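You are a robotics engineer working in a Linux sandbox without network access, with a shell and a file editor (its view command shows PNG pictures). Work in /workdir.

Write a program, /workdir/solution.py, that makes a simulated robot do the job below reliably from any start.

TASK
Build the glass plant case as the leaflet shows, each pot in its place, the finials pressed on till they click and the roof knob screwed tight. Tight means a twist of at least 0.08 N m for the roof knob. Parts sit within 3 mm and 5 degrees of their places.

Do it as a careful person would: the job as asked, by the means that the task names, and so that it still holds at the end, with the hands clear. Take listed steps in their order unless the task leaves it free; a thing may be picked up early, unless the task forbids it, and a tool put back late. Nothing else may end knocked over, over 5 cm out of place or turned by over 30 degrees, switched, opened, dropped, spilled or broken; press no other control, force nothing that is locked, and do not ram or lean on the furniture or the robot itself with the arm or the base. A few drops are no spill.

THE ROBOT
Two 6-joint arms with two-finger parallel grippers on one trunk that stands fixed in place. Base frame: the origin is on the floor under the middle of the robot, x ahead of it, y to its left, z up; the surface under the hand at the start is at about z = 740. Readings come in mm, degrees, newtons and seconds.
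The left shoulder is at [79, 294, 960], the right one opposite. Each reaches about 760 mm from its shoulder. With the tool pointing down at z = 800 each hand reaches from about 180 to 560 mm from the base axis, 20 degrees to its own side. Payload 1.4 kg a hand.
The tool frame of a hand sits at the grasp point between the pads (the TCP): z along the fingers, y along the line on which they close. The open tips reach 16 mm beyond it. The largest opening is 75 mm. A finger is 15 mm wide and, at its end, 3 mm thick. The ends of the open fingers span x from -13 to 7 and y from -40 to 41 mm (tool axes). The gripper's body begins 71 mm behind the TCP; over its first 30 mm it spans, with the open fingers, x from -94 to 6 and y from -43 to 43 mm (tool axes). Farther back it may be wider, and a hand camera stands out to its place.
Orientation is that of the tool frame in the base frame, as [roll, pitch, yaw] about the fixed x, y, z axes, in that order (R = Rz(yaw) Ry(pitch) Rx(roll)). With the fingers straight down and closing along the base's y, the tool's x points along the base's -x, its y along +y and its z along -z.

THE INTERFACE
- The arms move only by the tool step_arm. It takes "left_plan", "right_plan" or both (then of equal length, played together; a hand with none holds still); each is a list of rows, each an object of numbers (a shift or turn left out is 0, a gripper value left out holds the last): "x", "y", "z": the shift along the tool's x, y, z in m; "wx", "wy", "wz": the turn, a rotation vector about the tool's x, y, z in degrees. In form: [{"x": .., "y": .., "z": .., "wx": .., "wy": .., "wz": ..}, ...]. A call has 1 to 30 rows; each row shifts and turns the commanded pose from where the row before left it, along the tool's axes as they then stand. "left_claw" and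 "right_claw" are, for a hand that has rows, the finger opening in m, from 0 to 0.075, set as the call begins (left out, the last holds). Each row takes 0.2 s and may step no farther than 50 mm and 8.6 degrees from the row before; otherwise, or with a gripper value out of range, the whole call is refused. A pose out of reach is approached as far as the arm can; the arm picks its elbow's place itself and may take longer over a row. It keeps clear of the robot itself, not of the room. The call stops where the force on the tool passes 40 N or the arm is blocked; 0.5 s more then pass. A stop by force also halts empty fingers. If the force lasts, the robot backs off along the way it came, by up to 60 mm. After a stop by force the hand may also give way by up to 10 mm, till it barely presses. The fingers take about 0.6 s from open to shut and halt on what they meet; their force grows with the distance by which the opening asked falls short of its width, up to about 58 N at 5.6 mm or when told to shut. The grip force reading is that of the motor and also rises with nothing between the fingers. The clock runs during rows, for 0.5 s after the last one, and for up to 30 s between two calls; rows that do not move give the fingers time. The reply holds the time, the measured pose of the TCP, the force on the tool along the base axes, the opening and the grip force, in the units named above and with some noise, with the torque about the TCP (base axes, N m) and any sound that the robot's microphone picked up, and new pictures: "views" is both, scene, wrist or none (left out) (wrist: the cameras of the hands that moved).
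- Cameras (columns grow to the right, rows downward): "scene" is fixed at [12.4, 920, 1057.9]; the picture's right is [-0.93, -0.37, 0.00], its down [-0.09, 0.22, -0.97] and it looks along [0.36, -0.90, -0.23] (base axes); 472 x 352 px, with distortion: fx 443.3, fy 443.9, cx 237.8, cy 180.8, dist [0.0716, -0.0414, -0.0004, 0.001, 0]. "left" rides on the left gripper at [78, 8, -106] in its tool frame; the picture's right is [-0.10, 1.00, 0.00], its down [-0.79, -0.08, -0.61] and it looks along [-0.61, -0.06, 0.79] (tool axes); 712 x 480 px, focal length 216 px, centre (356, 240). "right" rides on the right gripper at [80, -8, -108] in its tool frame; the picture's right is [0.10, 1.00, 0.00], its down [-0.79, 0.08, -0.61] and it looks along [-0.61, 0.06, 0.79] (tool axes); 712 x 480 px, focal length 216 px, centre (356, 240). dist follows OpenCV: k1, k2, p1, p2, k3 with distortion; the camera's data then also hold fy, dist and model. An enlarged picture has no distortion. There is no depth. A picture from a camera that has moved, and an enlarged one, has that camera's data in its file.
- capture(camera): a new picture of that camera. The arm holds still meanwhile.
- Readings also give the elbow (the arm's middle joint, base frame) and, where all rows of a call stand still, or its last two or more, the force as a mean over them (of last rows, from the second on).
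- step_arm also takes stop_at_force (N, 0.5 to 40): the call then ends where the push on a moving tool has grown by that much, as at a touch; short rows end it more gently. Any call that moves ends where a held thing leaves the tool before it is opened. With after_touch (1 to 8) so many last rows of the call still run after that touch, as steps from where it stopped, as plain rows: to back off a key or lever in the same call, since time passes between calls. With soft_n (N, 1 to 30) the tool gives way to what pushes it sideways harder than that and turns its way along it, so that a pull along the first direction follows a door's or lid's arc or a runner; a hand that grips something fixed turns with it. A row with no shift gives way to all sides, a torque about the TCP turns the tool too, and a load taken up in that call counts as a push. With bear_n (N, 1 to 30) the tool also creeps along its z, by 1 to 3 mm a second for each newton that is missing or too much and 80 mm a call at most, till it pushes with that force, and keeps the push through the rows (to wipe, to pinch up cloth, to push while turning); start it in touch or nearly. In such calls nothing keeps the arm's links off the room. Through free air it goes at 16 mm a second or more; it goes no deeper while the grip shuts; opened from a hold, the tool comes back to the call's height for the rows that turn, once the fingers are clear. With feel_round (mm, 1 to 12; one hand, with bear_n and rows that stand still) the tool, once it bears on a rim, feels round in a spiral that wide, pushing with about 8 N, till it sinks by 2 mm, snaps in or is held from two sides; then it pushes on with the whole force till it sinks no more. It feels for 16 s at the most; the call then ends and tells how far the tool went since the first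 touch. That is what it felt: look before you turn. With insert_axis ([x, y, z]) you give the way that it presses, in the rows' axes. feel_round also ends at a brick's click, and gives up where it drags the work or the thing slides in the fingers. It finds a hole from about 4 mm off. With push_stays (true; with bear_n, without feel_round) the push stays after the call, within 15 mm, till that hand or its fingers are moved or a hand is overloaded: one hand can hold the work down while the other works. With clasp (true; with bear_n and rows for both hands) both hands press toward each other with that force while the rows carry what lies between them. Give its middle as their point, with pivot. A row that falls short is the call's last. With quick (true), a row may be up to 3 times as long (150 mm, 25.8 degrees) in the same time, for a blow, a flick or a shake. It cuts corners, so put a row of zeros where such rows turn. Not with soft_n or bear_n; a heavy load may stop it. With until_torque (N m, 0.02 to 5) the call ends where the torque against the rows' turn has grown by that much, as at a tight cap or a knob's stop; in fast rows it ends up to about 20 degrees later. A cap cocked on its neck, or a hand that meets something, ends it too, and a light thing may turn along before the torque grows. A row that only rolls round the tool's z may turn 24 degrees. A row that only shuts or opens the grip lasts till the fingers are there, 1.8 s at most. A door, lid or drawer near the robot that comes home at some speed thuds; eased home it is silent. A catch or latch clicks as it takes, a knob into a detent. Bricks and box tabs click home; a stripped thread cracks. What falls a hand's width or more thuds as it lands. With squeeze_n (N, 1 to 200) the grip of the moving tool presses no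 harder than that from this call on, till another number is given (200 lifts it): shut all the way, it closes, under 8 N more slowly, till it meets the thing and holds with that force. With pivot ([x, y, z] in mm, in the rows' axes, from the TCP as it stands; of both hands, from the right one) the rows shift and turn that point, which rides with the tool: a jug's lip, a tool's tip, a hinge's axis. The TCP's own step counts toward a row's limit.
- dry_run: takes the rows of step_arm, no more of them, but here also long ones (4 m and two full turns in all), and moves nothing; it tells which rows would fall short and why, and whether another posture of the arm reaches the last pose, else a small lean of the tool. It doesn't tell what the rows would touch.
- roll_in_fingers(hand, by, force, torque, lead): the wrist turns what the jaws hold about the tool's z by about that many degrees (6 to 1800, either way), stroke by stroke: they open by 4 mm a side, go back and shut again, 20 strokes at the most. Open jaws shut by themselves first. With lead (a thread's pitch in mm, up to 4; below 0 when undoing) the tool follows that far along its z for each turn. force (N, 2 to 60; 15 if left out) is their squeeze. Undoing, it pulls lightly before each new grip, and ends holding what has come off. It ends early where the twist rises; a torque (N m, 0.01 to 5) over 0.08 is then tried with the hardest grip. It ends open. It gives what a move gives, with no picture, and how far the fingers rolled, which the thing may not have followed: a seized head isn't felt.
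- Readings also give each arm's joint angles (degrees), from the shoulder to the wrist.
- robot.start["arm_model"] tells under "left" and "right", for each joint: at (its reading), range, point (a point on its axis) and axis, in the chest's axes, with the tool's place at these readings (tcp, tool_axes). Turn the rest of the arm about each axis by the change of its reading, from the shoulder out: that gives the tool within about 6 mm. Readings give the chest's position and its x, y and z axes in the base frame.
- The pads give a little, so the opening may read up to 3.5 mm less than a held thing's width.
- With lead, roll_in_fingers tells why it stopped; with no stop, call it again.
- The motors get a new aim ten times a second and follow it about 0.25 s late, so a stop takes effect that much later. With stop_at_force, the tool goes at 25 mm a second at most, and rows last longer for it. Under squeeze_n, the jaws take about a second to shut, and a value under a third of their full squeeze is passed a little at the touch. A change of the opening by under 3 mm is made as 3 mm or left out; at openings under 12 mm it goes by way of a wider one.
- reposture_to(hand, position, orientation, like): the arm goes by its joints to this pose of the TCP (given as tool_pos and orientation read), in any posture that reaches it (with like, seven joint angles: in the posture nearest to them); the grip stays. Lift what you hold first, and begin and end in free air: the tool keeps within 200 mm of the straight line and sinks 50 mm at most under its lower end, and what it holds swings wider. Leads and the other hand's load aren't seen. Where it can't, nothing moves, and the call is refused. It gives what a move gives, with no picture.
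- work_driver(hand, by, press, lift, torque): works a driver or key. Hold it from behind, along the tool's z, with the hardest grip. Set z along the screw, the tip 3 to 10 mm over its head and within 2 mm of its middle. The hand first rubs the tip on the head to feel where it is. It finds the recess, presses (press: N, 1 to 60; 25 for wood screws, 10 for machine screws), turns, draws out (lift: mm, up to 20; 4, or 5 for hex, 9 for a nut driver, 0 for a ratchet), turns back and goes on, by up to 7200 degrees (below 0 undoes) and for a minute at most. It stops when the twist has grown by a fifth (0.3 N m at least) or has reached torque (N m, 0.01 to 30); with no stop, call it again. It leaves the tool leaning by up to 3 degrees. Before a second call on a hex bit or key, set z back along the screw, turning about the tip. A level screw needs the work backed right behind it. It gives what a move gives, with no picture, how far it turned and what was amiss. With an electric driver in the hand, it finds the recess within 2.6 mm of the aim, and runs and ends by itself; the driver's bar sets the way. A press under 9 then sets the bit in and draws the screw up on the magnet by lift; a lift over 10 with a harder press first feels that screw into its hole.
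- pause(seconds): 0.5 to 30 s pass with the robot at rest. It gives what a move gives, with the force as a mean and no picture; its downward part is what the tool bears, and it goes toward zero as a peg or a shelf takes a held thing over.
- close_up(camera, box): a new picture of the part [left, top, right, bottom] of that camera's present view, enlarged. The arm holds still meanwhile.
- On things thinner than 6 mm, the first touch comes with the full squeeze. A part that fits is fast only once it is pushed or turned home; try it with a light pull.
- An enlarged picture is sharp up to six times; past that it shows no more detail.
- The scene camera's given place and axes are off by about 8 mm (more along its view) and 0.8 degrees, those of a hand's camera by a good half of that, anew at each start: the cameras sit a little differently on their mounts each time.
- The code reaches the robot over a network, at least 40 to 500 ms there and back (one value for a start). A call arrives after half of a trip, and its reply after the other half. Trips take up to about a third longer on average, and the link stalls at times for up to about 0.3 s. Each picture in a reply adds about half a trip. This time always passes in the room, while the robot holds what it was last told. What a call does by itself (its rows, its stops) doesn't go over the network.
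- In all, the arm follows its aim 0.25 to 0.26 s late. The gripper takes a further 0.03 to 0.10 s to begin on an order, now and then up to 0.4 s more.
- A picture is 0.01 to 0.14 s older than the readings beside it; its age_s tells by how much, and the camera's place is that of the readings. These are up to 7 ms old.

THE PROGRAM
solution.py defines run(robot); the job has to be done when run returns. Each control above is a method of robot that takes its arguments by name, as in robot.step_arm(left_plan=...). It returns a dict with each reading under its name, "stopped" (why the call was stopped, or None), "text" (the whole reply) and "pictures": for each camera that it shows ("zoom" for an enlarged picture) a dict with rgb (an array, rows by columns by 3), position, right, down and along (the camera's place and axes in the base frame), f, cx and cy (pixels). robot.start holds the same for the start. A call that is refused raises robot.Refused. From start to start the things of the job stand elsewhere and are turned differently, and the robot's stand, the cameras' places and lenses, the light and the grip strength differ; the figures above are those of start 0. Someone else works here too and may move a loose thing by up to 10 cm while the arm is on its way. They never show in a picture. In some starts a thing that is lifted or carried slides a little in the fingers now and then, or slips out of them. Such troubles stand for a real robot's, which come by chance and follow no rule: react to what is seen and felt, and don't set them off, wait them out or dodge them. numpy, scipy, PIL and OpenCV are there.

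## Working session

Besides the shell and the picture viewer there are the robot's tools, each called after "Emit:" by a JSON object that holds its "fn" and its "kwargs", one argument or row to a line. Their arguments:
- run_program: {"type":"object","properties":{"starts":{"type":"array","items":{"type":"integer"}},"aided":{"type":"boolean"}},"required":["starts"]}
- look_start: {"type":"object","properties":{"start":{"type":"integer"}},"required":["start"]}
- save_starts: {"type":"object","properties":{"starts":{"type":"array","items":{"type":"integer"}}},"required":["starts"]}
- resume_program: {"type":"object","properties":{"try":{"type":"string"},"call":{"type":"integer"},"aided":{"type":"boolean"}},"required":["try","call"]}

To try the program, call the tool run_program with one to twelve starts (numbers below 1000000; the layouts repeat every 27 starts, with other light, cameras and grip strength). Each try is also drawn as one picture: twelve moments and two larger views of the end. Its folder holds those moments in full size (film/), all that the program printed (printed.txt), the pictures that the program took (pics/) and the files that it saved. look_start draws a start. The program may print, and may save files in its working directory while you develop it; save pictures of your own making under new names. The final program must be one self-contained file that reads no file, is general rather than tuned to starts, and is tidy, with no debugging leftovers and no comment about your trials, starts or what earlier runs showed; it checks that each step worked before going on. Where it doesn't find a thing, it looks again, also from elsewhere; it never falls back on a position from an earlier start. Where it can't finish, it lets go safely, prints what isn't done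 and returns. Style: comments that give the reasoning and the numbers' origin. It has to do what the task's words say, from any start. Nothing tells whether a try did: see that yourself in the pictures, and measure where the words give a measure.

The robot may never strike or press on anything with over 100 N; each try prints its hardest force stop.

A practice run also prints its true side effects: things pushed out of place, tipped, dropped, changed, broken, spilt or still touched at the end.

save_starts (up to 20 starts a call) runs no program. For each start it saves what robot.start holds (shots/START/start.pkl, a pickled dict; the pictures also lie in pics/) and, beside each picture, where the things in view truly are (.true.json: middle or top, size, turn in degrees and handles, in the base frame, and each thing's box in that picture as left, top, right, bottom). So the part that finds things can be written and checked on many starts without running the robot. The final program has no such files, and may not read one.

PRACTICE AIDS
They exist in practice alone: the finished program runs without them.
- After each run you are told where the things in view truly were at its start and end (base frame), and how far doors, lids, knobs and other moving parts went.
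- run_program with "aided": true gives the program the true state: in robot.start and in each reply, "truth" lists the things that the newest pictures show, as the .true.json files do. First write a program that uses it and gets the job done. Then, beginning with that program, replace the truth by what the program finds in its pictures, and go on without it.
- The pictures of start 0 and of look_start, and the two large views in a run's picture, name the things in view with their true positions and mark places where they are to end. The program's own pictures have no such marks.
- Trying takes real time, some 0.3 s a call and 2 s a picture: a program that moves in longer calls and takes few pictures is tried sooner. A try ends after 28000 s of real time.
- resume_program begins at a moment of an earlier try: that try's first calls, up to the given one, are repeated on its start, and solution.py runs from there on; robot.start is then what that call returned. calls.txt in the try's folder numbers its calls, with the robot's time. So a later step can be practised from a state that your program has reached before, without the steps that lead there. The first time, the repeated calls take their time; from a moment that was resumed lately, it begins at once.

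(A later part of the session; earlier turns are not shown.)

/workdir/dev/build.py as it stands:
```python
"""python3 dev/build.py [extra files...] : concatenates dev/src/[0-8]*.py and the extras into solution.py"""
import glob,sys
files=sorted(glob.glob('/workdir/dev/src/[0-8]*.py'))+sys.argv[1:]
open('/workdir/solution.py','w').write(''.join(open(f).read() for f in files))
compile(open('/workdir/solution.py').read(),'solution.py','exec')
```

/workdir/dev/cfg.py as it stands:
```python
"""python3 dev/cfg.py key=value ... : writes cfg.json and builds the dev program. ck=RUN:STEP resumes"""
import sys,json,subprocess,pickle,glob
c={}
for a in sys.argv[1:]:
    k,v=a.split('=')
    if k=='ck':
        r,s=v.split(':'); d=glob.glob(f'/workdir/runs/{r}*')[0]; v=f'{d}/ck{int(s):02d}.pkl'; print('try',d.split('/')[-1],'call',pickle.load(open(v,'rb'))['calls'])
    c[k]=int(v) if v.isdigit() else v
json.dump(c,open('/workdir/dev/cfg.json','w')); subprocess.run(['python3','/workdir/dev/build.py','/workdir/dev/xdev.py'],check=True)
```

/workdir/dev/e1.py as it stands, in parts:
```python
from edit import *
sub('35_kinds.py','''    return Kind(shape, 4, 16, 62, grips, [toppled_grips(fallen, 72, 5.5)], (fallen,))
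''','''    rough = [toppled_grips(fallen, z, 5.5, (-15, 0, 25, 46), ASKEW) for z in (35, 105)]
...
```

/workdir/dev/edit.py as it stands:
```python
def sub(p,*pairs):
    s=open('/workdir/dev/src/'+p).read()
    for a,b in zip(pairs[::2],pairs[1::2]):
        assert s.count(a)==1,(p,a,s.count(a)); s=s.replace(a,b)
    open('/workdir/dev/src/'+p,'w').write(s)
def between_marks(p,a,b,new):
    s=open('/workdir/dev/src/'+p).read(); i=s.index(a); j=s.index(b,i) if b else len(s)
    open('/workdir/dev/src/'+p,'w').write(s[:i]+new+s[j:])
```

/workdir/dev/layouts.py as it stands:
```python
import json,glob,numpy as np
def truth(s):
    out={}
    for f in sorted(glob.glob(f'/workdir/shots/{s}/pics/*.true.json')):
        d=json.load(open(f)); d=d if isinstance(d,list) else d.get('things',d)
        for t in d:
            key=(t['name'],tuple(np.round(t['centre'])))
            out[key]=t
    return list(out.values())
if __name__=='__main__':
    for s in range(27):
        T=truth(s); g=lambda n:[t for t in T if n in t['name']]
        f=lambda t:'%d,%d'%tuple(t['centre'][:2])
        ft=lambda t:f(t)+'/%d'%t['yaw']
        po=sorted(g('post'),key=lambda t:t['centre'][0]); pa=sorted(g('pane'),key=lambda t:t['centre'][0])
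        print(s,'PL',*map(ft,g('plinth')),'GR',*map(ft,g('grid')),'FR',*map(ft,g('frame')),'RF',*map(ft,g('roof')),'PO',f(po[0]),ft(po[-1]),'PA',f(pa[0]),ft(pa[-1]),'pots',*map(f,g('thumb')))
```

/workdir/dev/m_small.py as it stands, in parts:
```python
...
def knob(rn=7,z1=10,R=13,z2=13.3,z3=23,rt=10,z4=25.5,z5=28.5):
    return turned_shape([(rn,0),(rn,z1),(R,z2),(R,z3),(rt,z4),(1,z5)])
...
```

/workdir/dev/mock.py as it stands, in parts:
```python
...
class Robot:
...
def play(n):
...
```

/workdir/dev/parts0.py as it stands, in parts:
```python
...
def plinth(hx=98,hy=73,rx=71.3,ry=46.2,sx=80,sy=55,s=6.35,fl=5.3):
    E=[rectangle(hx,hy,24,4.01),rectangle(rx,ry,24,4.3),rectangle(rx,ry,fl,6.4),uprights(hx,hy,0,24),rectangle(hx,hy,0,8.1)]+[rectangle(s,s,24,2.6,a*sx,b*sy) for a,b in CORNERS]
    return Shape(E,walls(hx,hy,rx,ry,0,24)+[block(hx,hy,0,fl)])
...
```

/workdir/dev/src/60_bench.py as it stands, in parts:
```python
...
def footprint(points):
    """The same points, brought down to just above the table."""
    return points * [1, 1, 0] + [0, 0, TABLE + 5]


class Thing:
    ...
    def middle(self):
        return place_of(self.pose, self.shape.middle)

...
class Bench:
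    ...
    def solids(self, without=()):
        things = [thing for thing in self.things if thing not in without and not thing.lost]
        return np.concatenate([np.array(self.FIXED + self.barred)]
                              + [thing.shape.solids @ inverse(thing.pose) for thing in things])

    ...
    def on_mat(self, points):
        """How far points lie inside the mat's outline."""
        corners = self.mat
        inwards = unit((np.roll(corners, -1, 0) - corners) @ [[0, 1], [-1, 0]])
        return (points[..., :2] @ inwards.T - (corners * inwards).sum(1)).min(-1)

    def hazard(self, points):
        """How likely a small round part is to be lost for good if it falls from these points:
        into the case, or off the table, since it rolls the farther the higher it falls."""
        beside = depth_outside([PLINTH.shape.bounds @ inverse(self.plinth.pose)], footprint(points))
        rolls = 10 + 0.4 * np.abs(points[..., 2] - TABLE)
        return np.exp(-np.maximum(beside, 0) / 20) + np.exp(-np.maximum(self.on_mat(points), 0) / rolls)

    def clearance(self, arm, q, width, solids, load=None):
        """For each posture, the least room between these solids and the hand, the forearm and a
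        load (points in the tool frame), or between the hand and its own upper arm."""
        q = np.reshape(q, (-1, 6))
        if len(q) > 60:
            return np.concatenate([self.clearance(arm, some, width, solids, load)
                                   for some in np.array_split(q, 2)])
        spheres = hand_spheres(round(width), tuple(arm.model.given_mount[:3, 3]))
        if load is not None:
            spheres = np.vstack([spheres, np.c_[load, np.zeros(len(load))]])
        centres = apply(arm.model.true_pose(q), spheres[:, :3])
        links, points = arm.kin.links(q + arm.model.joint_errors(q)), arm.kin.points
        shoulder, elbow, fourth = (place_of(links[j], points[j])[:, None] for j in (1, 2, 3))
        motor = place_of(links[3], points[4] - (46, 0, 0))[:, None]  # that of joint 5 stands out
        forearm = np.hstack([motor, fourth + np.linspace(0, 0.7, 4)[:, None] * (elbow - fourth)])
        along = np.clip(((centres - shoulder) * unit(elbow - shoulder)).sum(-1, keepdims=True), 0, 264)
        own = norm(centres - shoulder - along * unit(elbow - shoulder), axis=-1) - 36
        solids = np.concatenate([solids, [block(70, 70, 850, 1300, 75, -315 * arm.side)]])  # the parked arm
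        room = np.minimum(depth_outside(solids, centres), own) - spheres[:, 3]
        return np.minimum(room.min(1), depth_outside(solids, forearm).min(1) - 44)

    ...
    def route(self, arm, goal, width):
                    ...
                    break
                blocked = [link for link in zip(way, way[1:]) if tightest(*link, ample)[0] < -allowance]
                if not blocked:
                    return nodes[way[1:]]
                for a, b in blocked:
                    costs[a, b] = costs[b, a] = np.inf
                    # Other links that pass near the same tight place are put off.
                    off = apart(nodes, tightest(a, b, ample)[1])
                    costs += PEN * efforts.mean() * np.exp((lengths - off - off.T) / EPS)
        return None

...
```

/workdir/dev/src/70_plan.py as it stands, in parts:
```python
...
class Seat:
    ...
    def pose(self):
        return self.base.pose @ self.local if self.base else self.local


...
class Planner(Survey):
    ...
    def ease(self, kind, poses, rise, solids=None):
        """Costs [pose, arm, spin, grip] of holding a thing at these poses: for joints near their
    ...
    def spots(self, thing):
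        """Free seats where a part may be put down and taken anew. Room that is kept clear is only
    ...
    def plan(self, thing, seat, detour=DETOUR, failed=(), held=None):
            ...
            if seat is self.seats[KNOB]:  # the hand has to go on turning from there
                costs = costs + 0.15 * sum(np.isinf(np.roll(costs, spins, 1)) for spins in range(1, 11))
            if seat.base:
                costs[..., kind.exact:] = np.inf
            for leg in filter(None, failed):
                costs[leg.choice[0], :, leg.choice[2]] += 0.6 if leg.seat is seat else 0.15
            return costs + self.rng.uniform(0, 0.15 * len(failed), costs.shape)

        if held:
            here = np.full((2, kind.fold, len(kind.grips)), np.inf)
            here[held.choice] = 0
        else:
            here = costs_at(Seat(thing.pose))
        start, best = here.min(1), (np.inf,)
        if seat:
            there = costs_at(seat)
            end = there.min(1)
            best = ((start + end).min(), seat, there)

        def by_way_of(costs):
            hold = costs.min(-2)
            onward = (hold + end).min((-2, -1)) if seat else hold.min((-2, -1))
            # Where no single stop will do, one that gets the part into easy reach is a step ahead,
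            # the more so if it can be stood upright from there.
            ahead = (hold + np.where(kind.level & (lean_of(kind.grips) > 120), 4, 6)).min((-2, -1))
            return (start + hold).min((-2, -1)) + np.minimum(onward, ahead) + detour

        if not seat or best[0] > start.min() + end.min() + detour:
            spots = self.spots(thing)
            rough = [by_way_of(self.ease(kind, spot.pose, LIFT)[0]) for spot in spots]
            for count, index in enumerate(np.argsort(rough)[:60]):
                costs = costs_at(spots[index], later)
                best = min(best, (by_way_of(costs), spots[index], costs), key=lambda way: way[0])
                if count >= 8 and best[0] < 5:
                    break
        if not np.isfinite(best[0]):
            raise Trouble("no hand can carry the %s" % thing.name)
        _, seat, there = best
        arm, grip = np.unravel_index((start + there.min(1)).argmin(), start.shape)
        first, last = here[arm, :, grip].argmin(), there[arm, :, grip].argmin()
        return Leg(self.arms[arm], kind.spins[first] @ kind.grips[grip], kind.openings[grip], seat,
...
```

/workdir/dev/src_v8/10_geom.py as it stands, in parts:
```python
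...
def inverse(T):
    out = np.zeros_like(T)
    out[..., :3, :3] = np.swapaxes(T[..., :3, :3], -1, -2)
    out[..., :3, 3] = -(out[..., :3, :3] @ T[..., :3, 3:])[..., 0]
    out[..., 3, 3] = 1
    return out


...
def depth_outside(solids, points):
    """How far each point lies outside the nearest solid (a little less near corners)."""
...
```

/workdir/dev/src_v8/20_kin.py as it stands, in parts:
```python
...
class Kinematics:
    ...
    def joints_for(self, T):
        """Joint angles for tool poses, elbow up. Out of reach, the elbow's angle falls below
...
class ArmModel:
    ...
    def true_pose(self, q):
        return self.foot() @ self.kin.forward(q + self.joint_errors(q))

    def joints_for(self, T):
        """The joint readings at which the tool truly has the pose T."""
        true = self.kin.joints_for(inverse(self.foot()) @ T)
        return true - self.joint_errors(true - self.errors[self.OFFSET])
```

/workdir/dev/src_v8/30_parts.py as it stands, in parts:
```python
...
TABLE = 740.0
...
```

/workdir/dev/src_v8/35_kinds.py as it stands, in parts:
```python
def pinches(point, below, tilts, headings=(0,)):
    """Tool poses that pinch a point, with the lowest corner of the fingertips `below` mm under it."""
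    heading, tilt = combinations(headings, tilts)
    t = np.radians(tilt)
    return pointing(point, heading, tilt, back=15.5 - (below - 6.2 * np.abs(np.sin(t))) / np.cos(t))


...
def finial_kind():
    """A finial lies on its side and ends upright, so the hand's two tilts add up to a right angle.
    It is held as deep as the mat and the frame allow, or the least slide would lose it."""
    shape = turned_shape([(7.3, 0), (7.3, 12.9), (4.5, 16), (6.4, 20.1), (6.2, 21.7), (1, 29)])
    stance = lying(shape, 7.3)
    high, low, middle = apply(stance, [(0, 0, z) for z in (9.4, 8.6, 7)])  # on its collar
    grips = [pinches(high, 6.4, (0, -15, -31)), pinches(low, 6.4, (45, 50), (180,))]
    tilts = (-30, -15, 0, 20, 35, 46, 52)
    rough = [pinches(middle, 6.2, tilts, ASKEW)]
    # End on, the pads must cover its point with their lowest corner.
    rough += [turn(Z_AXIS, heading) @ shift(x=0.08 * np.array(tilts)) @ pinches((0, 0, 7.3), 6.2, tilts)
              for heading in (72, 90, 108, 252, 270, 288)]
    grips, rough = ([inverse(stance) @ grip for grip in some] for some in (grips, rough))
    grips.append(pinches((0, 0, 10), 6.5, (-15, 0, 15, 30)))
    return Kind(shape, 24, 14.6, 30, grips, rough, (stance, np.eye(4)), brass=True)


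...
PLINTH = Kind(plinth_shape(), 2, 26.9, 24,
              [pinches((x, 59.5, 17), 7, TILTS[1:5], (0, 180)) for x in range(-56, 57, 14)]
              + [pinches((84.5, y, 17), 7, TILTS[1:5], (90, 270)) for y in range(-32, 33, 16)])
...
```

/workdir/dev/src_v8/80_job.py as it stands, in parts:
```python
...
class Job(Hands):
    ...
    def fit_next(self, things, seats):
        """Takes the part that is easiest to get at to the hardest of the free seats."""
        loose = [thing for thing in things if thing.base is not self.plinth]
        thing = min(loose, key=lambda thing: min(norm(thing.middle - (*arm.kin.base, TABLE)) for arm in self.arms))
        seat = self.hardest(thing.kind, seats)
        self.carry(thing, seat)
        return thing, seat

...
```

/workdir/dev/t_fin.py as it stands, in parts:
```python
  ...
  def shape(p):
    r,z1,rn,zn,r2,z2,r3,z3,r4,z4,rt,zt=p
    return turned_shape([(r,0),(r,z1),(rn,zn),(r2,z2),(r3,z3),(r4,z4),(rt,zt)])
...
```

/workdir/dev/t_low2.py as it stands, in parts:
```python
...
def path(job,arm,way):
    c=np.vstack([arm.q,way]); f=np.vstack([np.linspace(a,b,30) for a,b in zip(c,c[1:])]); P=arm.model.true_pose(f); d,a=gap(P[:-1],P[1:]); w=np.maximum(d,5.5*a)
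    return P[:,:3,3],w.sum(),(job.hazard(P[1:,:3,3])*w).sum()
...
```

```bash
cd /workdir/dev; cat > /tmp/e.py <<'EOF'
from edit import *
sub('60_bench.py','PEN * efforts.mean() * np.exp((lengths - off - off.T) / EPS)','0.05 * efforts.mean() * np.exp((lengths - off - off.T) / 10)')
between_marks('60_bench.py','    def hazard(','    def clearance(','''    def hazard(self, points):
        """How likely a small round part is to be lost for good if it falls from these points: into
        the case, or off the mat or out of reach, since it may bounce as far as it has fallen."""
        beside = depth_outside([PLINTH.shape.bounds @ inverse(self.plinth.pose)], footprint(points))
        inside = np.minimum(self.on_mat(points), 720 - points[..., 0])
        bounce = 10 + 0.6 * np.abs(points[..., 2] - TABLE)
        return np.exp(-np.maximum(beside, 0) / 20) + 0.6 * np.exp(-np.maximum(inside, 0) / bounce)

''')
EOF
PYTHONPATH=. python3 /tmp/e.py; ./py t_low.py 059_start82:18 059_start88:21 059_start83:18 059_start83:21 059_start84:19 059_start89:20 059_start90:21 059_start92:19 059_start92:23; for x in 059_start88:492 059_start89:510 052_start47:503; do r=${x%:*}; c=${x#*:}; grep -B4 -A8 "^\[$c .*finial(held)" ../runs/$r/trace.txt | cut -c1-150 | head -16; done
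```

```text
059_start82:18 n2 len 1170 haz 882 t0.2 n4 len 1443 haz 427 t0.4
059_start88:21 n3 len 538 haz 226 t0.1 n4 len 524 haz 181 t0.5
059_start83:18 n2 len 965 haz 600 t0.1 n4 len 995 haz 235 t0.4
059_start83:21 n2 len 923 haz 315 t0.0 n3 len 1061 haz 213 t0.2
059_start84:19 n2 len 1120 haz 804 t0.2 n8 len 1538 haz 231 t0.6
059_start89:20 n2 len 1064 haz 424 t0.1 n4 len 894 haz 293 t0.4
059_start90:21 n2 len 749 haz 318 t0.2 n6 len 772 haz 259 t0.4
059_start92:19 n3 len 629 haz 152 t0.1 n6 len 715 haz 101 t0.6
059_start92:23 n2 len 454 haz 184 t0.1 n4 len 533 haz 158 t0.2
[482 1745s]  leg finial right from [ 303. -187.  758.] lean 0 to [448. 109. 896.] lean 90 plinth
[484 1748s]   look [ 303. -184.  747.]
[484 1748s]     judge finial 0.95 [ 298.9  -198.56  748.88] [0.33 0.33 0.33]
[486 1750s]    fit#95 finial sh 0.90 n 88 su 1.0 d [-0.57 -0.26  1.19 -0.03  0.06 -0.45] sd [0.38 0.06 0.2  0.22 0.3  0.35]
[492 1764s]    fit#96 finial(held) sh 0.00 n 0 su 0.0 d [-0. -0.  0.  0.  0.  0.] sd None
[492 1764s]    fit#97 finial(held) sh 0.00 n 0 su 0.0 d [-0. -0.  0.  0.  0.  0.] sd None
[492 1764s]    fit#98 finial(held) sh 0.00 n 0 su 0.0 d [-0. -0.  0.  0.  0.  0.] sd None
[492 1764s]   TROUBLE the finial is not where it was expected
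[494 1771s]   look [388.  41. 752.]
[494 1771s]     judge plinth 0.97 [388.32  42.82 739.77] [0.33 0.33 0.33]
[494 1772s]  leg finial right from [311.  43. 947.] lean 29 to [302. -90. 758.] lean 0 table
[497 1782s]    fit#99 finial(held) sh 0.86 n 56 su 1.1 d [ 0.22 -0.25  1.06  0.62  0.65 -0.11] sd [0.44 0.08 0.25 0.24 0.54 0.58]
[499 1785s]   lowered h 0.8 lag 5.8 F [ 0.8 -1.3 14.9]
[501 1788s]  leg finial right from [307. -94. 758.] lean 31 to [460. 100. 902.] lean 59 plinth
[503 1790s]   look [304. -92. 747.]
[498 1866s]  leg finial right from [ 436. -390.  759.] lean 15 to [270.   4. 899.] lean 75 plinth
[500 1869s]   look [ 436. -390.  747.]
[500 1870s]     judge finial 0.97 [ 417.4  -388.48  748.53] [0.33 0.33 0.33]
[502 1872s]    fit#106 finial sh 0.96 n 91 su 1.9 d [ 0.13  1.92  2.55  0.17 -0.07 -0.  ] sd [0.41 0.06 0.12 0.21 0.32 0.34]
[510 1886s]    fit#107 finial(held) sh 0.00 n 0 su 0.0 d [-0.  0.  0.  0.  0.  0.] sd None
[510 1886s]    fit#108 finial(held) sh 0.00 n 0 su 0.0 d [-0.  0.  0.  0.  0.  0.] sd None
[510 1886s]    fit#109 finial(held) sh 0.00 n 0 su 0.0 d [-0.  0.  0.  0.  0.  0.] sd None
[510 1886s]   TROUBLE the finial is not where it was expected
[512 1891s]   look [353. -34. 752.]
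[512 1891s]     judge plinth 0.92 [351.1  -33.24 739.2 ] [0.33 0.33 0.33]
[512 1892s]  leg finial right from [337. -95. 954.] lean 15 to [268.   4. 899.] lean 75 plinth
[515 1899s]    fit#110 finial(held) sh 0.00 n 0 su 0.0 d [-0.  0.  0.  0.  0.  0.] sd None
[515 1899s]    fit#111 finial(held) sh 0.00 n 0 su 0.0 d [-0.  0.  0.  0.  0.  0.] sd None
[515 1899s]    fit#112 finial(held) sh 0.00 n 0 su 0.0 d [-0.  0.  0.  0.  0.  0.] sd None
[515 1899s]   TROUBLE the finial is not where it was expected
[493 658s]  leg finial right from [ 269. -266.  759.] lean 15 to [248.   1. 899.] lean 75 plinth
[495 661s]   look [ 269. -266.  747.]
[495 661s]     judge finial 0.90 [ 267.95 -282.01  747.17] [0.33 0.33 0.33]
[497 663s]    fit#80 finial sh 0.89 n 82 su 0.8 d [-0.86 -0.48  0.98 -0.06  0.09  0.02] sd [0.43 0.09 0.1  0.25 0.32 0.34]
[503 673s]    fit#81 finial(held) sh 0.00 n 0 su 0.0 d [0. 0. 0. 0. 0. 0.] sd None
[503 673s]    fit#82 finial(held) sh 0.00 n 0 su 0.0 d [0. 0. 0. 0. 0. 0.] sd None
[503 673s]    fit#83 finial(held) sh 0.00 n 0 su 0.0 d [0. 0. 0. 0. 0. 0.] sd None
[503 673s]   TROUBLE the finial is not where it was expected
[505 677s]   look [326. -46. 752.]
[505 677s]     judge plinth 0.95 [327.74 -43.7  739.85] [0.33 0.33 0.33]
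[505 678s]  leg finial right from [ 311. -107.  953.] lean 15 to [ 547. -145.  759.] lean 15 table
[508 687s]    fit#84 finial(held) sh 0.91 n 49 su 0.6 d [-0.09 -0.09 -0.38  0.33  0.02  0.22] sd [0.5  0.1  0.12 0.27 0.88 0.58]
[511 690s]   lowered h -1.4 lag 7.6 F [-6.4 -3.2 10.3]
[513 692s]  leg finial right from [ 547. -152.  757.] lean 45 to [240.  17. 906.] lean 45 plinth
[515 694s]   look [ 547. -145.  747.]
```

View /tmp/m.png

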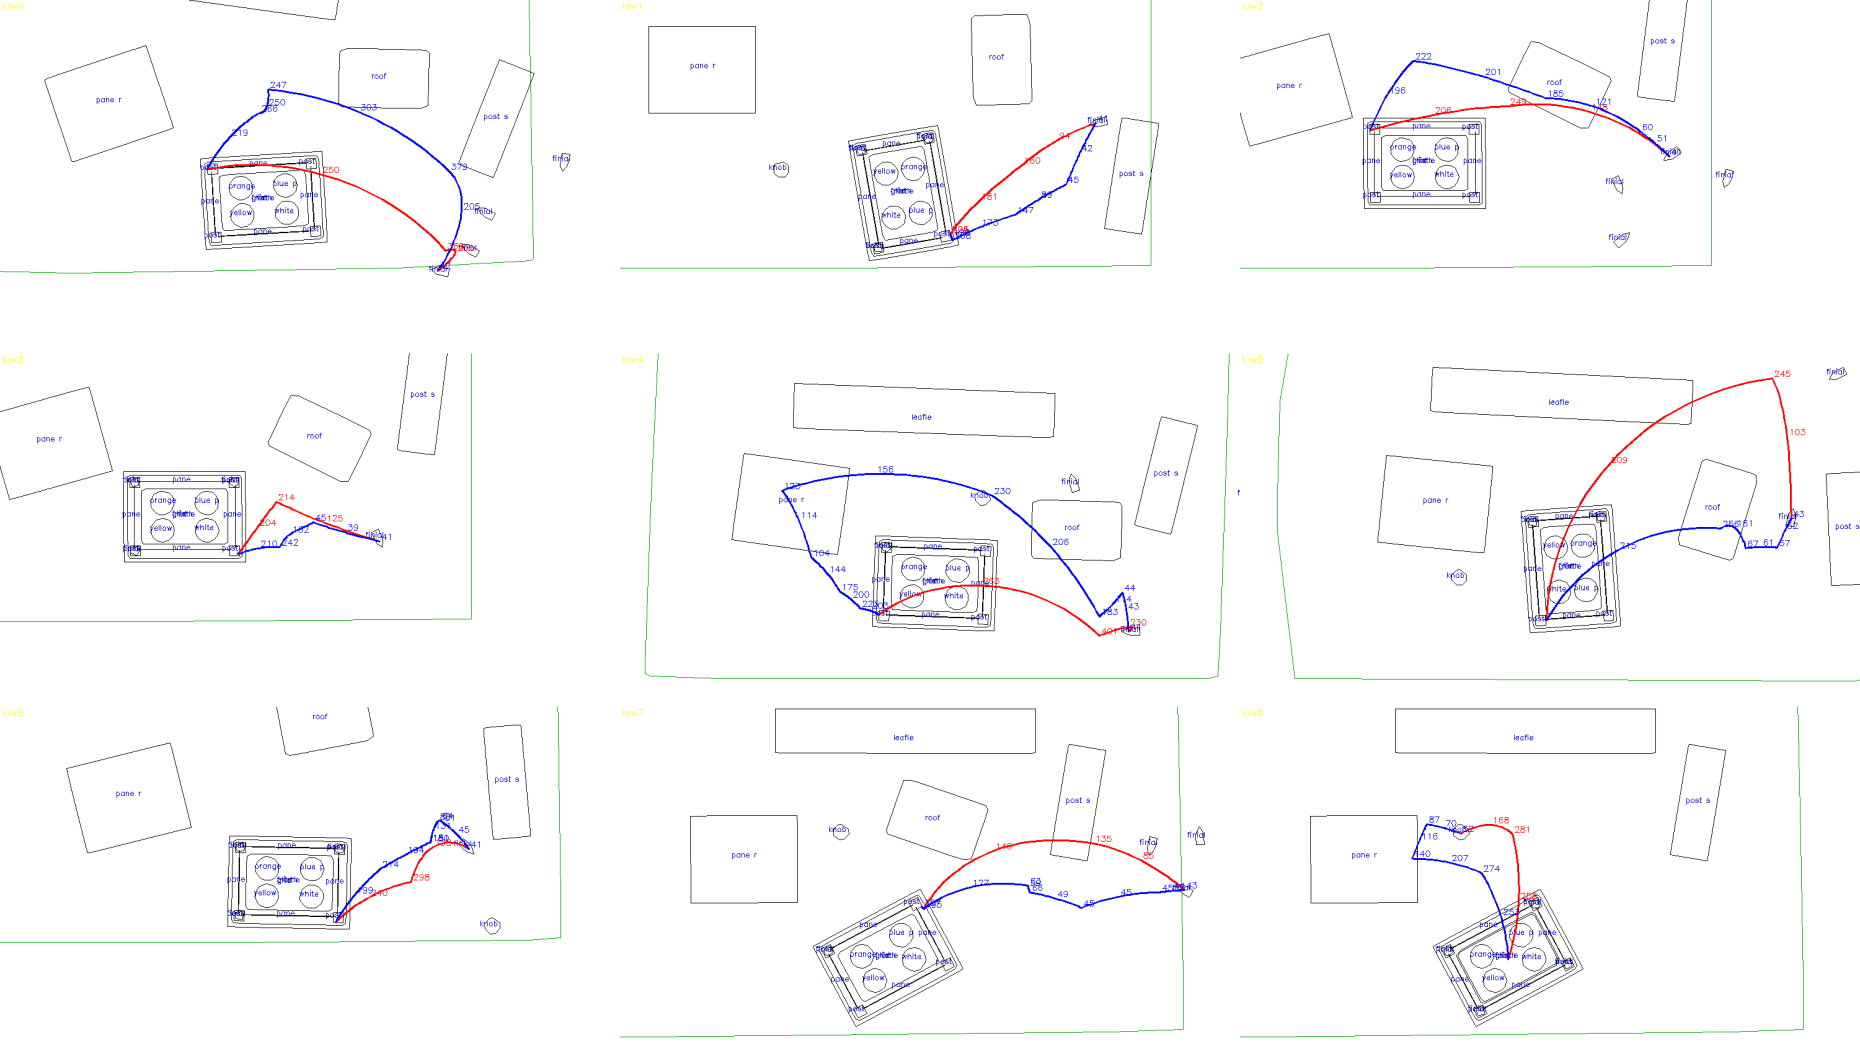

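```bash
cd /workdir/dev; python3 calls.py 059_start88 2 0.6 490-492; cp /tmp/m.png /tmp/m1.png; python3 calls.py 059_start89 2 0.6 508-510; cp /tmp/m.png /tmp/m2.png; python3 mont.py /tmp/m.png 1 1 /tmp/m1.png /tmp/m2.png; grep -h " leg finial.*plinth" ../runs/05[2-9]*/trace.txt ../runs/04[679]*/trace.txt | sed 's/.*lean \([0-9]*\) to.*lean \([0-9]*\) plinth/\1 \2/' | sort | uniq -c; sed -n '/^def visible_edges/,/^def /p;/^class View/,/def edge_offsets/p' src/40_vision.py
```

```text
      1 0 90
     65 15 15
     15 15 75
      2 30 30
     14 31 59
     11 45 45
     39 50 40
class View:
    """One picture, with the camera's pose and the solids that may stand in its way."""

    def __init__(self, picture, pose, blockers=()):
        self.rgb = picture["rgb"]
        self.f = picture["f"]
        self.centre = np.array([picture["cx"], picture["cy"]]) - 0.5  # pixel 0 spans 0 to 1
        self.size = np.array(self.rgb.shape[1::-1])
        self.pose, self.eye = pose, pose[:3, 3]
        self.blockers = np.reshape(blockers, (-1, PLANES, 4))
        # The root evens out the contrast between dark and light parts.
        smooth = cv2.GaussianBlur(16 * np.sqrt(self.rgb.astype(np.float32) + 8), (0, 0), 0.9)
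        dx, dy = (cv2.Sobel(smooth, -1, *order, scale=0.125) for order in ((1, 0), (0, 1)))
        # Most pixels show no edge, so the median gradient is the camera's grain.
        grain = np.median(np.sqrt((dx[::4, ::4] ** 2 + dy[::4, ::4] ** 2).sum(-1)))
        self.faint = max(2.2 * grain, 1.5)
        # A dozen views are kept at once, so their maps are packed into small integers.
        self.gradients = [np.int16(128 * d) for d in (dx, dy)]
        self.distances = np.uint8([16 * np.sqrt(np.minimum(d, 250)) + 0.5 for d in self.distance_maps(dx, dy)])
        # Where the picture is burnt out, white on white shows no edge.
        grey = self.rgb.mean(2, dtype=np.float32)
        self.glare = cv2.erode(grey, np.ones((7, 7))) > max(0.92 * np.percentile(grey[::4, ::4], 99), 180)

    def distance_maps(self, dx, dy):
        """For each direction, the pixels to the nearest edge that runs about that way."""
        is_edge = cv2.Canny(np.int16(8 * dx), np.int16(8 * dy), 8 * self.faint, 14 * self.faint, L2gradient=True) > 0
        rows, columns = np.nonzero(is_edge)
        gx, gy = dx[rows, columns], dy[rows, columns]
        angle = 0.5 * np.arctan2(2 * (gx * gy).sum(1), (gx * gx - gy * gy).sum(1)) + np.pi / 2
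        for k in range(DIRECTIONS):
            off = (angle / np.pi * DIRECTIONS - k + DIRECTIONS / 2) % DIRECTIONS
            near = np.abs(off - DIRECTIONS / 2) < 0.95
            image = np.ones(is_edge.shape, np.uint8)
            image[rows[near], columns[near]] = 0
            yield cv2.distanceTransform(image, cv2.DIST_L2, 3)

    def behind(self, solids):
        """The same view, with more that may stand in its way."""
        other = copy.copy(self)
        other.blockers = np.concatenate([self.blockers, solids])
        return other

    def pixels(self, points):
        """Pixels of points in the camera's frame."""
        return points[..., :2] / np.maximum(points[..., 2:], 1e-3) * self.f + self.centre

    def inside(self, pixels, border=3):
        return ((pixels > border) & (pixels < self.size - 1 - border)).all(-1)

    def shows(self, points):
        """Which points are in the picture and not hidden. The blockers are grown a little, since
        they are only known to a millimetre or so."""
        local = apply(inverse(self.pose), points)
        shown = self.inside(self.pixels(local)) & (local[:, 2] > 20)
        shown[shown] = ~hidden(self.blockers, self.eye, points[shown], 0.8)
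        return shown

    def colours(self, points):
        """Red, green and blue at those of the points that the picture shows."""
        shown = self.shows(points)
        columns, rows = self.pixels(apply(inverse(self.pose), points[shown])).round().astype(int).T
        return shown, self.rgb[rows, columns] + 6.0  # so that black counts as grey

    def trace(self, T, edges):
        """Camera coordinates, pixels and picture directions of the edges of a part at T."""
        seen_from = inverse(self.pose) @ T
        points = apply(seen_from, edges[:, :3])
        along = edges[:, 3:] @ np.swapaxes(seen_from[..., :3, :3], -1, -2)
        across = along[..., :2] * points[..., 2:] - points[..., :2] * along[..., 2:]
        return points, self.pixels(points), across

    def edge_distance(self, pixels, directions):
        angle = np.arctan2(directions[..., 1], directions[..., 0])
        k = np.round(angle / np.pi * DIRECTIONS).astype(int) % DIRECTIONS
        at = np.clip(pixels + 0.5, 0, self.size - 1).astype(int)
        return (self.distances[k, at[..., 1], at[..., 0]] / np.float32(16)) ** 2

    def edge_offsets(self, pixels, normals, reach):
def visible_edges(shape, T, view):
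    """The edge samples of a shape at T which this view should show."""
    edges = shape.edges_from(place_of(inverse(T), view.eye))
    points, _, across = view.trace(T, edges)
    edges = edges[norm(across, axis=1) > 0.2 * points[:, 2]]  # not those seen end on
    return edges[view.shows(apply(T, edges[:, :3]))]


def doubt_about(T, frame, spreads):
```

View /tmp/m.png

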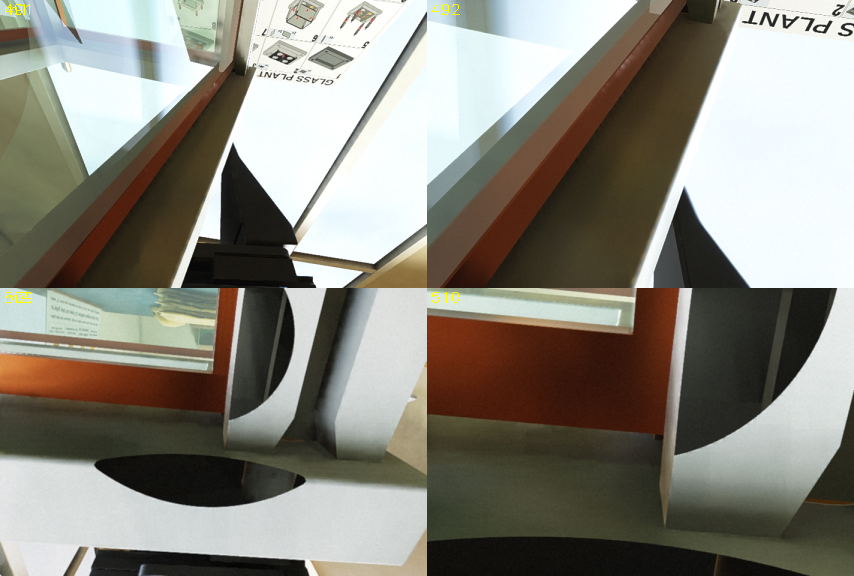

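```bash
cd /workdir/dev; cat > /tmp/e.py <<'EOF'
from edit import *
sub('35_kinds.py','grips = [pinches(high, 6.4, (0, -15, -31)), pinches(low, 6.4, (45, 50), (180,))]','grips = [pinches(high, 6.4, (-31,)), pinches(low, 6.4, (45, 50), (180,))]')
EOF
PYTHONPATH=. python3 /tmp/e.py; cat allmock.sh; sed -n 90,150p mock.py
```

```text
#!/bin/bash
# allmock.sh [options]: all 27 layouts on both CPUs
cd /workdir/dev
python3 mock.py "$@" $(seq 0 2 26) > /tmp/ma.txt 2>&1 &
python3 mock.py "$@" $(seq 1 2 25) > /tmp/mb.txt 2>&1; wait; cat /tmp/ma.txt /tmp/mb.txt
    def lower(s,arm,thing,goal,seat):
        arm.slide(raised(goal,seat.entry+4)@inverse(thing.local)); arm.slide(goal@inverse(thing.local)); arm.robot.clock+=4+seat.entry/7; return 0.
    def plan(s,thing,seat,*a,**k):
        s.last=(thing,seat); return super().plan(thing,seat,*a,**k)
    def press_on(s,thing,leg):
        s.grasp(thing,leg); leg.arm.held_width=0; leg.arm.robot.clock+=8; leg.arm.clicked=True; s.let_go(leg.arm,thing)
    def drag(s,thing,handle,leg):
        log(' drag',thing.name,thing.pose[:2,3].round(),'->',leg.seat.pose[:2,3].round(),round(float(yaw_of(leg.seat.pose)))); s.dragging=True; s.drags.append(thing.name[:4])
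        s.dragged=thing
        for o in s.in_the_way(thing,leg.seat.pose,2):
            if not(thing is s.frame and o.kind.shape.radius<45): note('drag hits',o.name)
        if BAD: d=gap(thing.pose,leg.seat.pose)[0]; leg.seat=Seat(between(thing.pose,leg.seat.pose,max(1-rng.uniform(0,20 if thing is s.plinth else 13)/d,0))@turn(Z_AXIS,rng.normal(0,2)))
        try: super().drag(thing,handle,leg)
        finally: s.dragging=False
    def take(s,t,l):
        A=t.pose@l.grip; B=l.seat.pose@l.spin@l.grip; s.taken.append(t.name.split()[-1][:3]+'~'*int(t.kind.askew[l.choice[2]]))
        log(' leg',t.name,l.arm.hand,'from',A[:3,3].round(),'lean %.0f'%(180-lean_of(A)),'to',B[:3,3].round(),'lean %.0f'%(180-lean_of(B)),l.seat.base.name if l.seat.base else 'table')
        super().take(t,l)
    def let_go(s,arm,thing):
        if thing.kind in (FINIAL,POST) and not thing.base and s.leg and thing.kind.askew[s.leg.choice[2]]:
            y=arm.pose[:3,1]; d=unit(np.array([-y[1],y[0],0])); a=thing.pose[:3,2]; d=d*np.sign(d@a); m=thing.middle
            T=flat_pose(0,0,0,bearing(d))@thing.kind.stances[0]; g=s.leg.grip[2,3]*(thing.kind is POST) or 14; thing.lay(shift(*(place_of(thing.pose,(0,0,g))-place_of(T,(0,0,g))))@T)
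        super().let_go(arm,thing)
def world(n):
    start=pickle.load(open(f'/workdir/shots/{n}/start.pkl','rb')); job=JOB[0]=Mock(Robot(start)); job.taken=[]; job.drags=[]; job.moved={}; job.fell=[]; job.dropped=[]
    if n==15:
        j=load_ck('018',1); w=dict(mat=j.mat,things=[(t.name,t.local) for t in j.things],errors=[a.model.errors for a in j.arms])
    elif os.path.exists(f'worlds/{n}.pkl'): w=pickle.load(open(f'worlds/{n}.pkl','rb'))
    else: w=None
    r=np.random.default_rng(n+100*SEED)
    if w:
        job.mat=w['mat']
        for t,(name,l) in zip(job.things,w['things']): t.name,t.local=name,l
        for a,e in zip(job.arms,w['errors']): a.model.errors=e; a.resync()
    else:
        T=truth(n); g=lambda n:sorted([t for t in T if n in t['name']],key=lambda t:t['centre'][0]); P=lambda t,d=0:flat_pose(*t['centre'][:2],740,t['yaw']+d)
        job.plinth.put(P(g('plinth')[0])); job.grid.put(P(g('grid')[0])); job.frame.put(P(g('frame')[0])); job.roof.put(P(g('roof')[0]))
        for p,t in zip(job.pots,g('thumb')): p.put(P(t)); p.name=t['name'].split()[0]+' pot'
        for h,k in((job.rack,'pane'),(job.stand,'post')):
            c=np.array([t['centre'][:2] for t in g(k)]); h.put(flat_pose(*c.mean(0),740,bearing(c[-1]-c[0])-90*(k=='pane')))
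        c=np.array([t['centre'][:2] for t in T]); x0=c[:,0].min()-25; ym=(c[:,1].min()+c[:,1].max())/2
        job.mat=np.array([(x0,ym-470),(836,ym-470),(836,ym+470),(x0,ym+470)])
        for _ in range(200):
            job.easel.put(flat_pose(x0+r.uniform(410,480),ym+r.uniform(-70,70),740,0))
            if not job.in_the_way(job.easel,job.easel.pose,3): break
    for t in [job.knob]+job.finials:
        if not w or SEED or (n,t) in((13,job.finials[3]),(14,job.finials[3])):
            t.put(NOWHERE); lo,hi=job.mat.min(0),job.mat.max(0); ym=(lo[1]+hi[1])/2
            for _ in range(999):
                t.put(flat_pose(lo[0]+r.uniform(5,480),ym+(r.uniform(-200,200) if t is job.knob else r.uniform(-510,-130)),740,r.uniform(0,360))@t.kind.stances[0])
                if not job.in_the_way(t,t.pose,15): break
    across=np.concatenate([job.mat[:,1]]+[apply(t.pose,t.shape.hull)[:,1]+d for t in job.things if not t.lost for d in(20,-20)])
    job.barred=[box(0,2000,across.max()+25,2000,0,TABLE+70),box(0,2000,across.min()-25,-2000,0,TABLE+70)]
    return job
def culprit(job,arm,q,w,without):
    named=[('fix%d'%i,[b]) for i,b in enumerate(job.FIXED+job.barred)]+[(t.name,t.shape.solids@inverse(t.pose)) for t in job.things if t not in without and not t.lost]
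    return min((job.clearance(arm,q,w,np.array(b)).min(),n) for n,b in named)
def why(job,thing,pose,rise):
    k=thing.kind; spins=k.spins if lean_of(pose)<45 else k.spins[:1]; out=[]
    for arm in job.arms:
        for g,grip in enumerate(k.grips):
```

```bash
cd /workdir/dev; cat > /tmp/e.py <<'EOF'
from edit import *
sub('70_plan.py','''        if held:
            here = np.full(''','''        def exposure(pose):
            way = np.linspace(pose[:3, 3], seat.pose[:3, 3] if seat else pose[:3, 3], 12)
            return kind.brass * self.hazard(way).mean() * (norm(way[-1] - way[0]) + 50) / 250

        if held:
            here = np.full(''',
'best = ((start + end).min(), seat, there)','best = ((start + end).min() + exposure(thing.pose), seat, there)',
'def by_way_of(costs):','def by_way_of(spot, costs):',
'np.minimum(onward, ahead) + detour\n','np.minimum(onward, ahead) + detour + exposure(spot.pose)\n',
'[by_way_of(self.ease(','[by_way_of(spot, self.ease(',
'(by_way_of(costs), spots[index], costs)','(by_way_of(spots[index], costs), spots[index], costs)')
EOF
PYTHONPATH=. python3 /tmp/e.py; sed -n 150,190p mock.py | cut -c1-200; nohup ./allmock.sh > /tmp/mock_all.txt 2>&1 &
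sleep 560; cat /tmp/ma.txt /tmp/mb.txt | cut -c1-260
```

```text
        for g,grip in enumerate(k.grips):
            for sp in spins:
                T=pose@sp@grip; q=arm.joints_for(np.array([T,T@shift(z=-k.back),raised(T,rise)])); sl=arm.kin.slack(q).min()
                out.append((sl,arm,g,q,T))
    ok=[o for o in out if o[0]>1.5]
    if not ok: return 'no reach (best slack %.0f)'%max(o[0] for o in out)
    rooms=[job.clearance(a,q,k.openings[g],job.solids([thing])).min() for _,a,g,q,_ in ok]
    return '%d in reach, %d free; '%(len(ok),sum(r>-1 for r in rooms))+' '.join('%s g%d sl%.0f:%.0f %s'%(ok[i][1].hand[0],ok[i][2],ok[i][0],*culprit(job,ok[i][1],ok[i][3],k.openings[ok[i][2]],[thing])
def state(job):
    ref=lambda b:None if b is None else ('arm',job.arms.index(b)) if b in job.arms else ('thing',job.things.index(b))
    return dict(things=[(t.name,t.local,ref(t.base)) for t in job.things],arms=[(a.model.errors,a.aim,a.q,a.width,a.parked) for a in job.arms],
        attrs={k:v for k,v in vars(job).items() if k in('mat','barred','kept_clear','coming','front','rack_home')},start=job.arms[0].robot.start,go=(job.arms.index(job.lastgo[0]),*job.lastgo[1:]))
def play(n):
    global rng; rng=np.random.default_rng(n+100*SEED)
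    NOTES.clear(); job=world(n); rack=job.rack.pose; t0=time.process_time(); res='OK'
    plan_picture(job,f'/tmp/plan{n}.png')
    try:
        for i,(name,step) in enumerate(job.steps()):
            if i>=int(OPT.get('until',99)): break
            STEP[0]=str(i); log('STEP',i,name,'%.0f'%job.arms[0].robot.clock); step()
        else: job.stand_down()
    except Trouble as e:
        res='FAIL %d %s'%(i,e)
        if 'no free way' in res:
            arm,goal,w=job.lastgo; held=job.carried(arm); load=apply(held.local,held.shape.hull) if held else None
            res+=' | holds %s at %s -> %s slack %.0f rooms %s %s %s'%(held and held.name,arm.pose[:3,3].round(),arm.model.true_pose(goal)[:3,3].round(),arm.kin.slack(goal),job.clearance(arm,[arm.q,goa
        if 'no hand can carry' in res:
            t,seat=job.last; res+=' @%s HERE %s'%(t.middle[:2].round(),why(job,t,t.pose,LIFT))+(' THERE '+why(job,t,seat.pose,seat.entry+12) if seat else '')
    except Exception: res='CRASH %d '%i+traceback.format_exc()[-900:]
    if res!='OK': pickle.dump(state(job),open(f'/tmp/fail{n}.pkl','wb'))
    plan_picture(job,f'/tmp/end{n}.png'); R=job.arms[0].robot; import collections
    print(n,res,'| sim %.0f pics %d cpu %.0f'%(R.clock,R.pics,time.process_time()-t0),'site',job.plinth.pose[:2,3].round(),round(float(yaw_of(job.plinth.pose))),'rack %.0f'%gap(rack,job.rack.pose)[0],
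    if NOTES and not V: print('     ',' ; '.join(NOTES)[:int(OPT.get('cut',420))],flush=True)
    return job
if __name__=='__main__':
    for n in [int(a) for a in sys.argv[1:] if a.isdigit()]: play(n)
0 OK | sim 1097 pics 131 cpu 34 site [340.  36.] -1 rack 0 drags plin | fin8 gri1 pot4 pos4 pan4 fra1 roo1 kno1
2 OK | sim 1152 pics 140 cpu 31 site [441. 203.] 90 rack 0 drags pane pane | fra2 gri1 pot4 kno2 pos5 pan4 fin6 roo1
      12:drag hits plinth ; 15:drag hits plinth
4 OK | sim 1243 pics 149 cpu 47 site [360. 108.] 177 rack 0 drags plin fram pane pane | kno2 pot5 gri1 roo2 fra2 fin7 pos4 pan4
6 OK | sim 1156 pics 136 cpu 35 site [400.  36.] -161 rack 0 drags plin | fra2 pot5 gri1 pos4 pan4 fin8 roo1 kno1
8 OK | sim 1075 pics 131 cpu 28 site [340. -36.] 4 rack 0 drags plin | gri2 pot4 pos4 pan4 fra1 fin7 roo1 kno1
10 OK | sim 1093 pics 127 cpu 28 site [347.  96.] 173 rack 0 drags | gri1 pot4 pos4 pan4 fra1 fin8 roo1 kno1
12 OK | sim 1182 pics 142 cpu 31 site [420.  84.] 109 rack 0 drags plin pane pane | gri1 pot4 kno2 pos4 pan4 fra1 fin7 roo2
      18:room left -5 knob [ 356. -237.  785.]
14 OK | sim 1143 pics 132 cpu 29 site [380.  84.] 96 rack 0 drags plin pane pane | gri1 pot4 fin7 pos4 pan4 fra1 roo1 kno1
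16 OK | sim 1073 pics 131 cpu 25 site [365. -16.] -89 rack 0 drags pane pane | gri1 pot4 kno2 pos4 pan4 fra1 fin6 roo1
18 OK | sim 1091 pics 130 cpu 32 site [380.  84.] -1 rack 0 drags plin | pot5 gri1 pos4 pan4 fra1 fin7 roo1 kno1
20 OK | sim 1085 pics 130 cpu 29 site [340. -36.] 180 rack 0 drags plin | kno2 gri1 pot4 pos4 pan4 fra1 fin6 fin~1 roo1
22 OK | sim 1084 pics 127 cpu 27 site [378. 136.] -93 rack 0 drags | gri1 pot4 kno2 pos4 pan4 fra1 fin7 roo1
24 OK | sim 1132 pics 134 cpu 33 site [340.  36.] -83 rack 0 drags plin | gri1 pot5 pos4 pan4 fra1 fin8 roo1 kno1
26 OK | sim 1218 pics 145 cpu 49 site [360. 108.] 85 rack 0 drags plin pane pane | kno2 pot6 gri1 pos4 pan4 fra1 fin7 fin~1 roo1
1 OK | sim 1148 pics 137 cpu 44 site [360.  84.] 95 rack 0 drags plin pane pane | kno2 pot5 fin6 gri1 pos4 pan4 fra1 roo1
3 OK | sim 1026 pics 124 cpu 25 site [329.  -7.] 88 rack 0 drags | gri1 pot4 pos4 pan4 fra1 fin7 roo1 kno1
5 OK | sim 1172 pics 140 cpu 41 site [360. 132.] 89 rack 0 drags plin pane pane | fra2 pot5 gri1 pos4 kno2 pan4 fin6 roo1
7 OK | sim 1138 pics 136 cpu 32 site [380.  36.] -170 rack 0 drags plin pane pane | kno2 gri1 pot4 pos4 pan4 fra1 fin7 roo1
9 OK | sim 1147 pics 138 cpu 32 site [380.  12.] 90 rack 0 drags plin pane pane | pot6 gri1 pos4 pan4 fra1 fin5 roo2 kno1
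11 OK | sim 1077 pics 127 cpu 30 site [296.  67.] 119 rack 0 drags | pot5 gri1 pos4 pan4 fra1 fin7 roo1 kno1
13 OK | sim 1174 pics 140 cpu 34 site [380.  84.] -2 rack 0 drags plin pane pane | pot5 gri1 pos4 pan4 fra1 fin7 roo1 kno2
15 OK | sim 1161 pics 141 cpu 28 site [ 418. -110.] 84 rack 0 drags pane pane pane pane | gri1 pot5 pos4 pan4 fra1 fin6 fin~1 roo1 kno1
17 OK | sim 1075 pics 128 cpu 30 site [360.  42.] -101 rack 0 drags | gri1 pot4 kno2 pos4 pan4 fra1 fin7 fin~1 roo1
19 OK | sim 1111 pics 136 cpu 29 site [320.  60.] 81 rack 0 drags plin pane pane | gri1 pot4 pos4 pan4 fra1 fin8 roo1 kno1
21 OK | sim 1180 pics 139 cpu 31 site [420.  60.] -162 rack 0 drags plin pane pane | gri1 pot5 pos4 pan4 fra1 fin7 fin~1 roo1 kno1
23 OK | sim 1079 pics 129 cpu 27 site [380. -12.] 86 rack 0 drags plin | gri1 pot4 pos4 pan4 fra1 fin7 roo1 kno1
25 OK | sim 1089 pics 128 cpu 26 site [387. 150.] -90 rack 0 drags | gri1 pot4 pos4 pan4 fra1 fin7 roo2 kno1
```

```bash
cd /workdir/dev; ./py mock.py v until=19 12 | tail -12 | cut -c1-200; cd ..; python3 dev/cfg.py halt=14
```

```text
STEP 14 the panes 432
 leg pane left from [505. 375. 819.] lean 27 to [442.   7. 838.] lean 27 plinth
STEP 15 the panes 482
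 drag pane rack [523. 374.] -> [631. 343.] -106
 leg pane left from [578. 354. 819.] lean 27 to [390. 158. 838.] lean 27 plinth
STEP 16 the frame 549
STEP 17 the frame 549
 leg frame right from [ 546. -217.  758.] lean 15 to [443.   7. 892.] lean 15 plinth
STEP 18 the finials 581
 leg finial left from [ 356. -238.  756.] lean 50 to [446. 186. 903.] lean 40 plinth
   ## room left -5 knob [ 356. -237.  785.]
12 OK | sim 642 pics 100 cpu 17 site [420.  84.] 109 rack 0 drags plin pane pane | gri1 pot4 kno1 pos4 pan4 fra1 fin1
```

```bash
cd /workdir/dev; sed -n '/^def hand_solids/,$p' src/30_parts.py | head -50; cat > /tmp/x.py <<'EOF'
import sys; sys.argv=['x','until=18']; sys.path.insert(0,'/workdir/dev')
from mock import *
job=play(12); print(job.knob.middle.round(),[t.middle.round() for t in job.finials])
_s=Robot.step_arm
def s(self,**k):
    r=_s(self,**k); a=job.arms[0]; q=a.kin.joints_for(self.cmd['left']); print(a.model.true_pose(q)[:3,3].round(),r['left_width'],job.clearance(a,q,r['left_width'],job.knob.shape.solids@inverse(job.knob.pose)).round(1)); return r
Robot.step_arm=s
try: job.fit_next(job.finials,job.pins)
except Exception as e: print(e)
EOF
./py /tmp/x.py | head -24
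```

```text
def hand_solids(width):
    """What the hand hides from its own camera."""
    solids = [box(-94, 8, -50, 50, -101, -71), block(30, 30, -200, -100, x=-44)]
    for (z0, x0, u0), (z1, x1, u1) in zip(FINGER, FINGER[1:]):
        back, thick = (x1 - x0) / (z1 - z0), (u1 - u0) / (z1 - z0)
        for s in (1, -1):
            planes = np.array([[1, 0, 0, -6.3], [-1, 0, back, x0 - back * z0], [0, -s, 0, width / 2],
                               [0, s, -thick, thick * z0 - u0 - width / 2], [0, 0, 1, -z0], [0, 0, -1, z1]])
            solids.append(solid(planes / norm(planes[:, :3], axis=1, keepdims=True)))
    return np.array(solids)


@functools.cache
def hand_spheres(width, camera):
    """Rows (x, y, z, radius) that fill the fingers, the gripper's body, the wrist and the camera.
    They grow away from the fingertips, by what a turn of 2 degrees would move them."""
    rows, z = [], 14.0
    while z > -70:
        back, thick = (np.interp(-z, -FINGER[:, 0], FINGER[:, k]) for k in (1, 2))
        r = thick / 2
        for x in np.linspace(6.3 - r, back + r, int((6.3 - back) / max(1.5 * r, 3)) + 1):
            rows += [(x, s * (width / 2 + r), z, r) for s in (1, -1)]
        z -= max(1.4 * r, 3)
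    rows += [(x, y, -86, 16) for x in np.linspace(-80, -8, 5) for y in np.linspace(-40, 40, 5)]
    rows += [(-88, y, -60, 12) for y in (-30, -10, 10, 30)]  # the fingers' heels
    rows += [(-44, 0, z, 36) for z in (-120, -150, -180)] + [(-85, 0, -135, 25)]
    rows += [(camera[0] + 6, camera[1], camera[2] - 8, 16)]
    rows = np.array(rows + [(x, camera[1], -125, 10) for x in (0, 18, 36, 54)])
    rows[:, 3] += 0.035 * np.hypot(rows[:, 0], rows[:, 2] - 10)
    return rows
12 OK | sim 581 pics 95 cpu 16 site [420.  84.] 109 rack 0 drags plin pane pane | gri1 pot4 kno1 pos4 pan4 fra1
[ 409. -168.  755.] [array([379., -73., 747.]), array([ 355., -241.,  747.]), array([ 403., -384.,  747.]), array([339., -52., 747.])]
[ 225.  510. 1010.] 13.0 [78.4]
[ 371. -170.  842.] 13.0 [58.9]
[ 366. -217.  775.] 28.6 [9.3]
[ 356. -238.  756.] 28.6 [-0.8]
[ 356. -238.  756.] 14.1 [-0.8]
[ 356. -237.  785.] 14.1 [19.]
[606. 265. 897.] 14.1 [155.4]
[446. 186. 926.] 14.1 [145.7]
[446. 186. 918.] 14.1 [137.7]
[446. 186. 903.] 14.1 [132.9]
[446. 186. 902.] 14.1 [131.9]
[444. 205. 925.] 23.6 [144.7]
```

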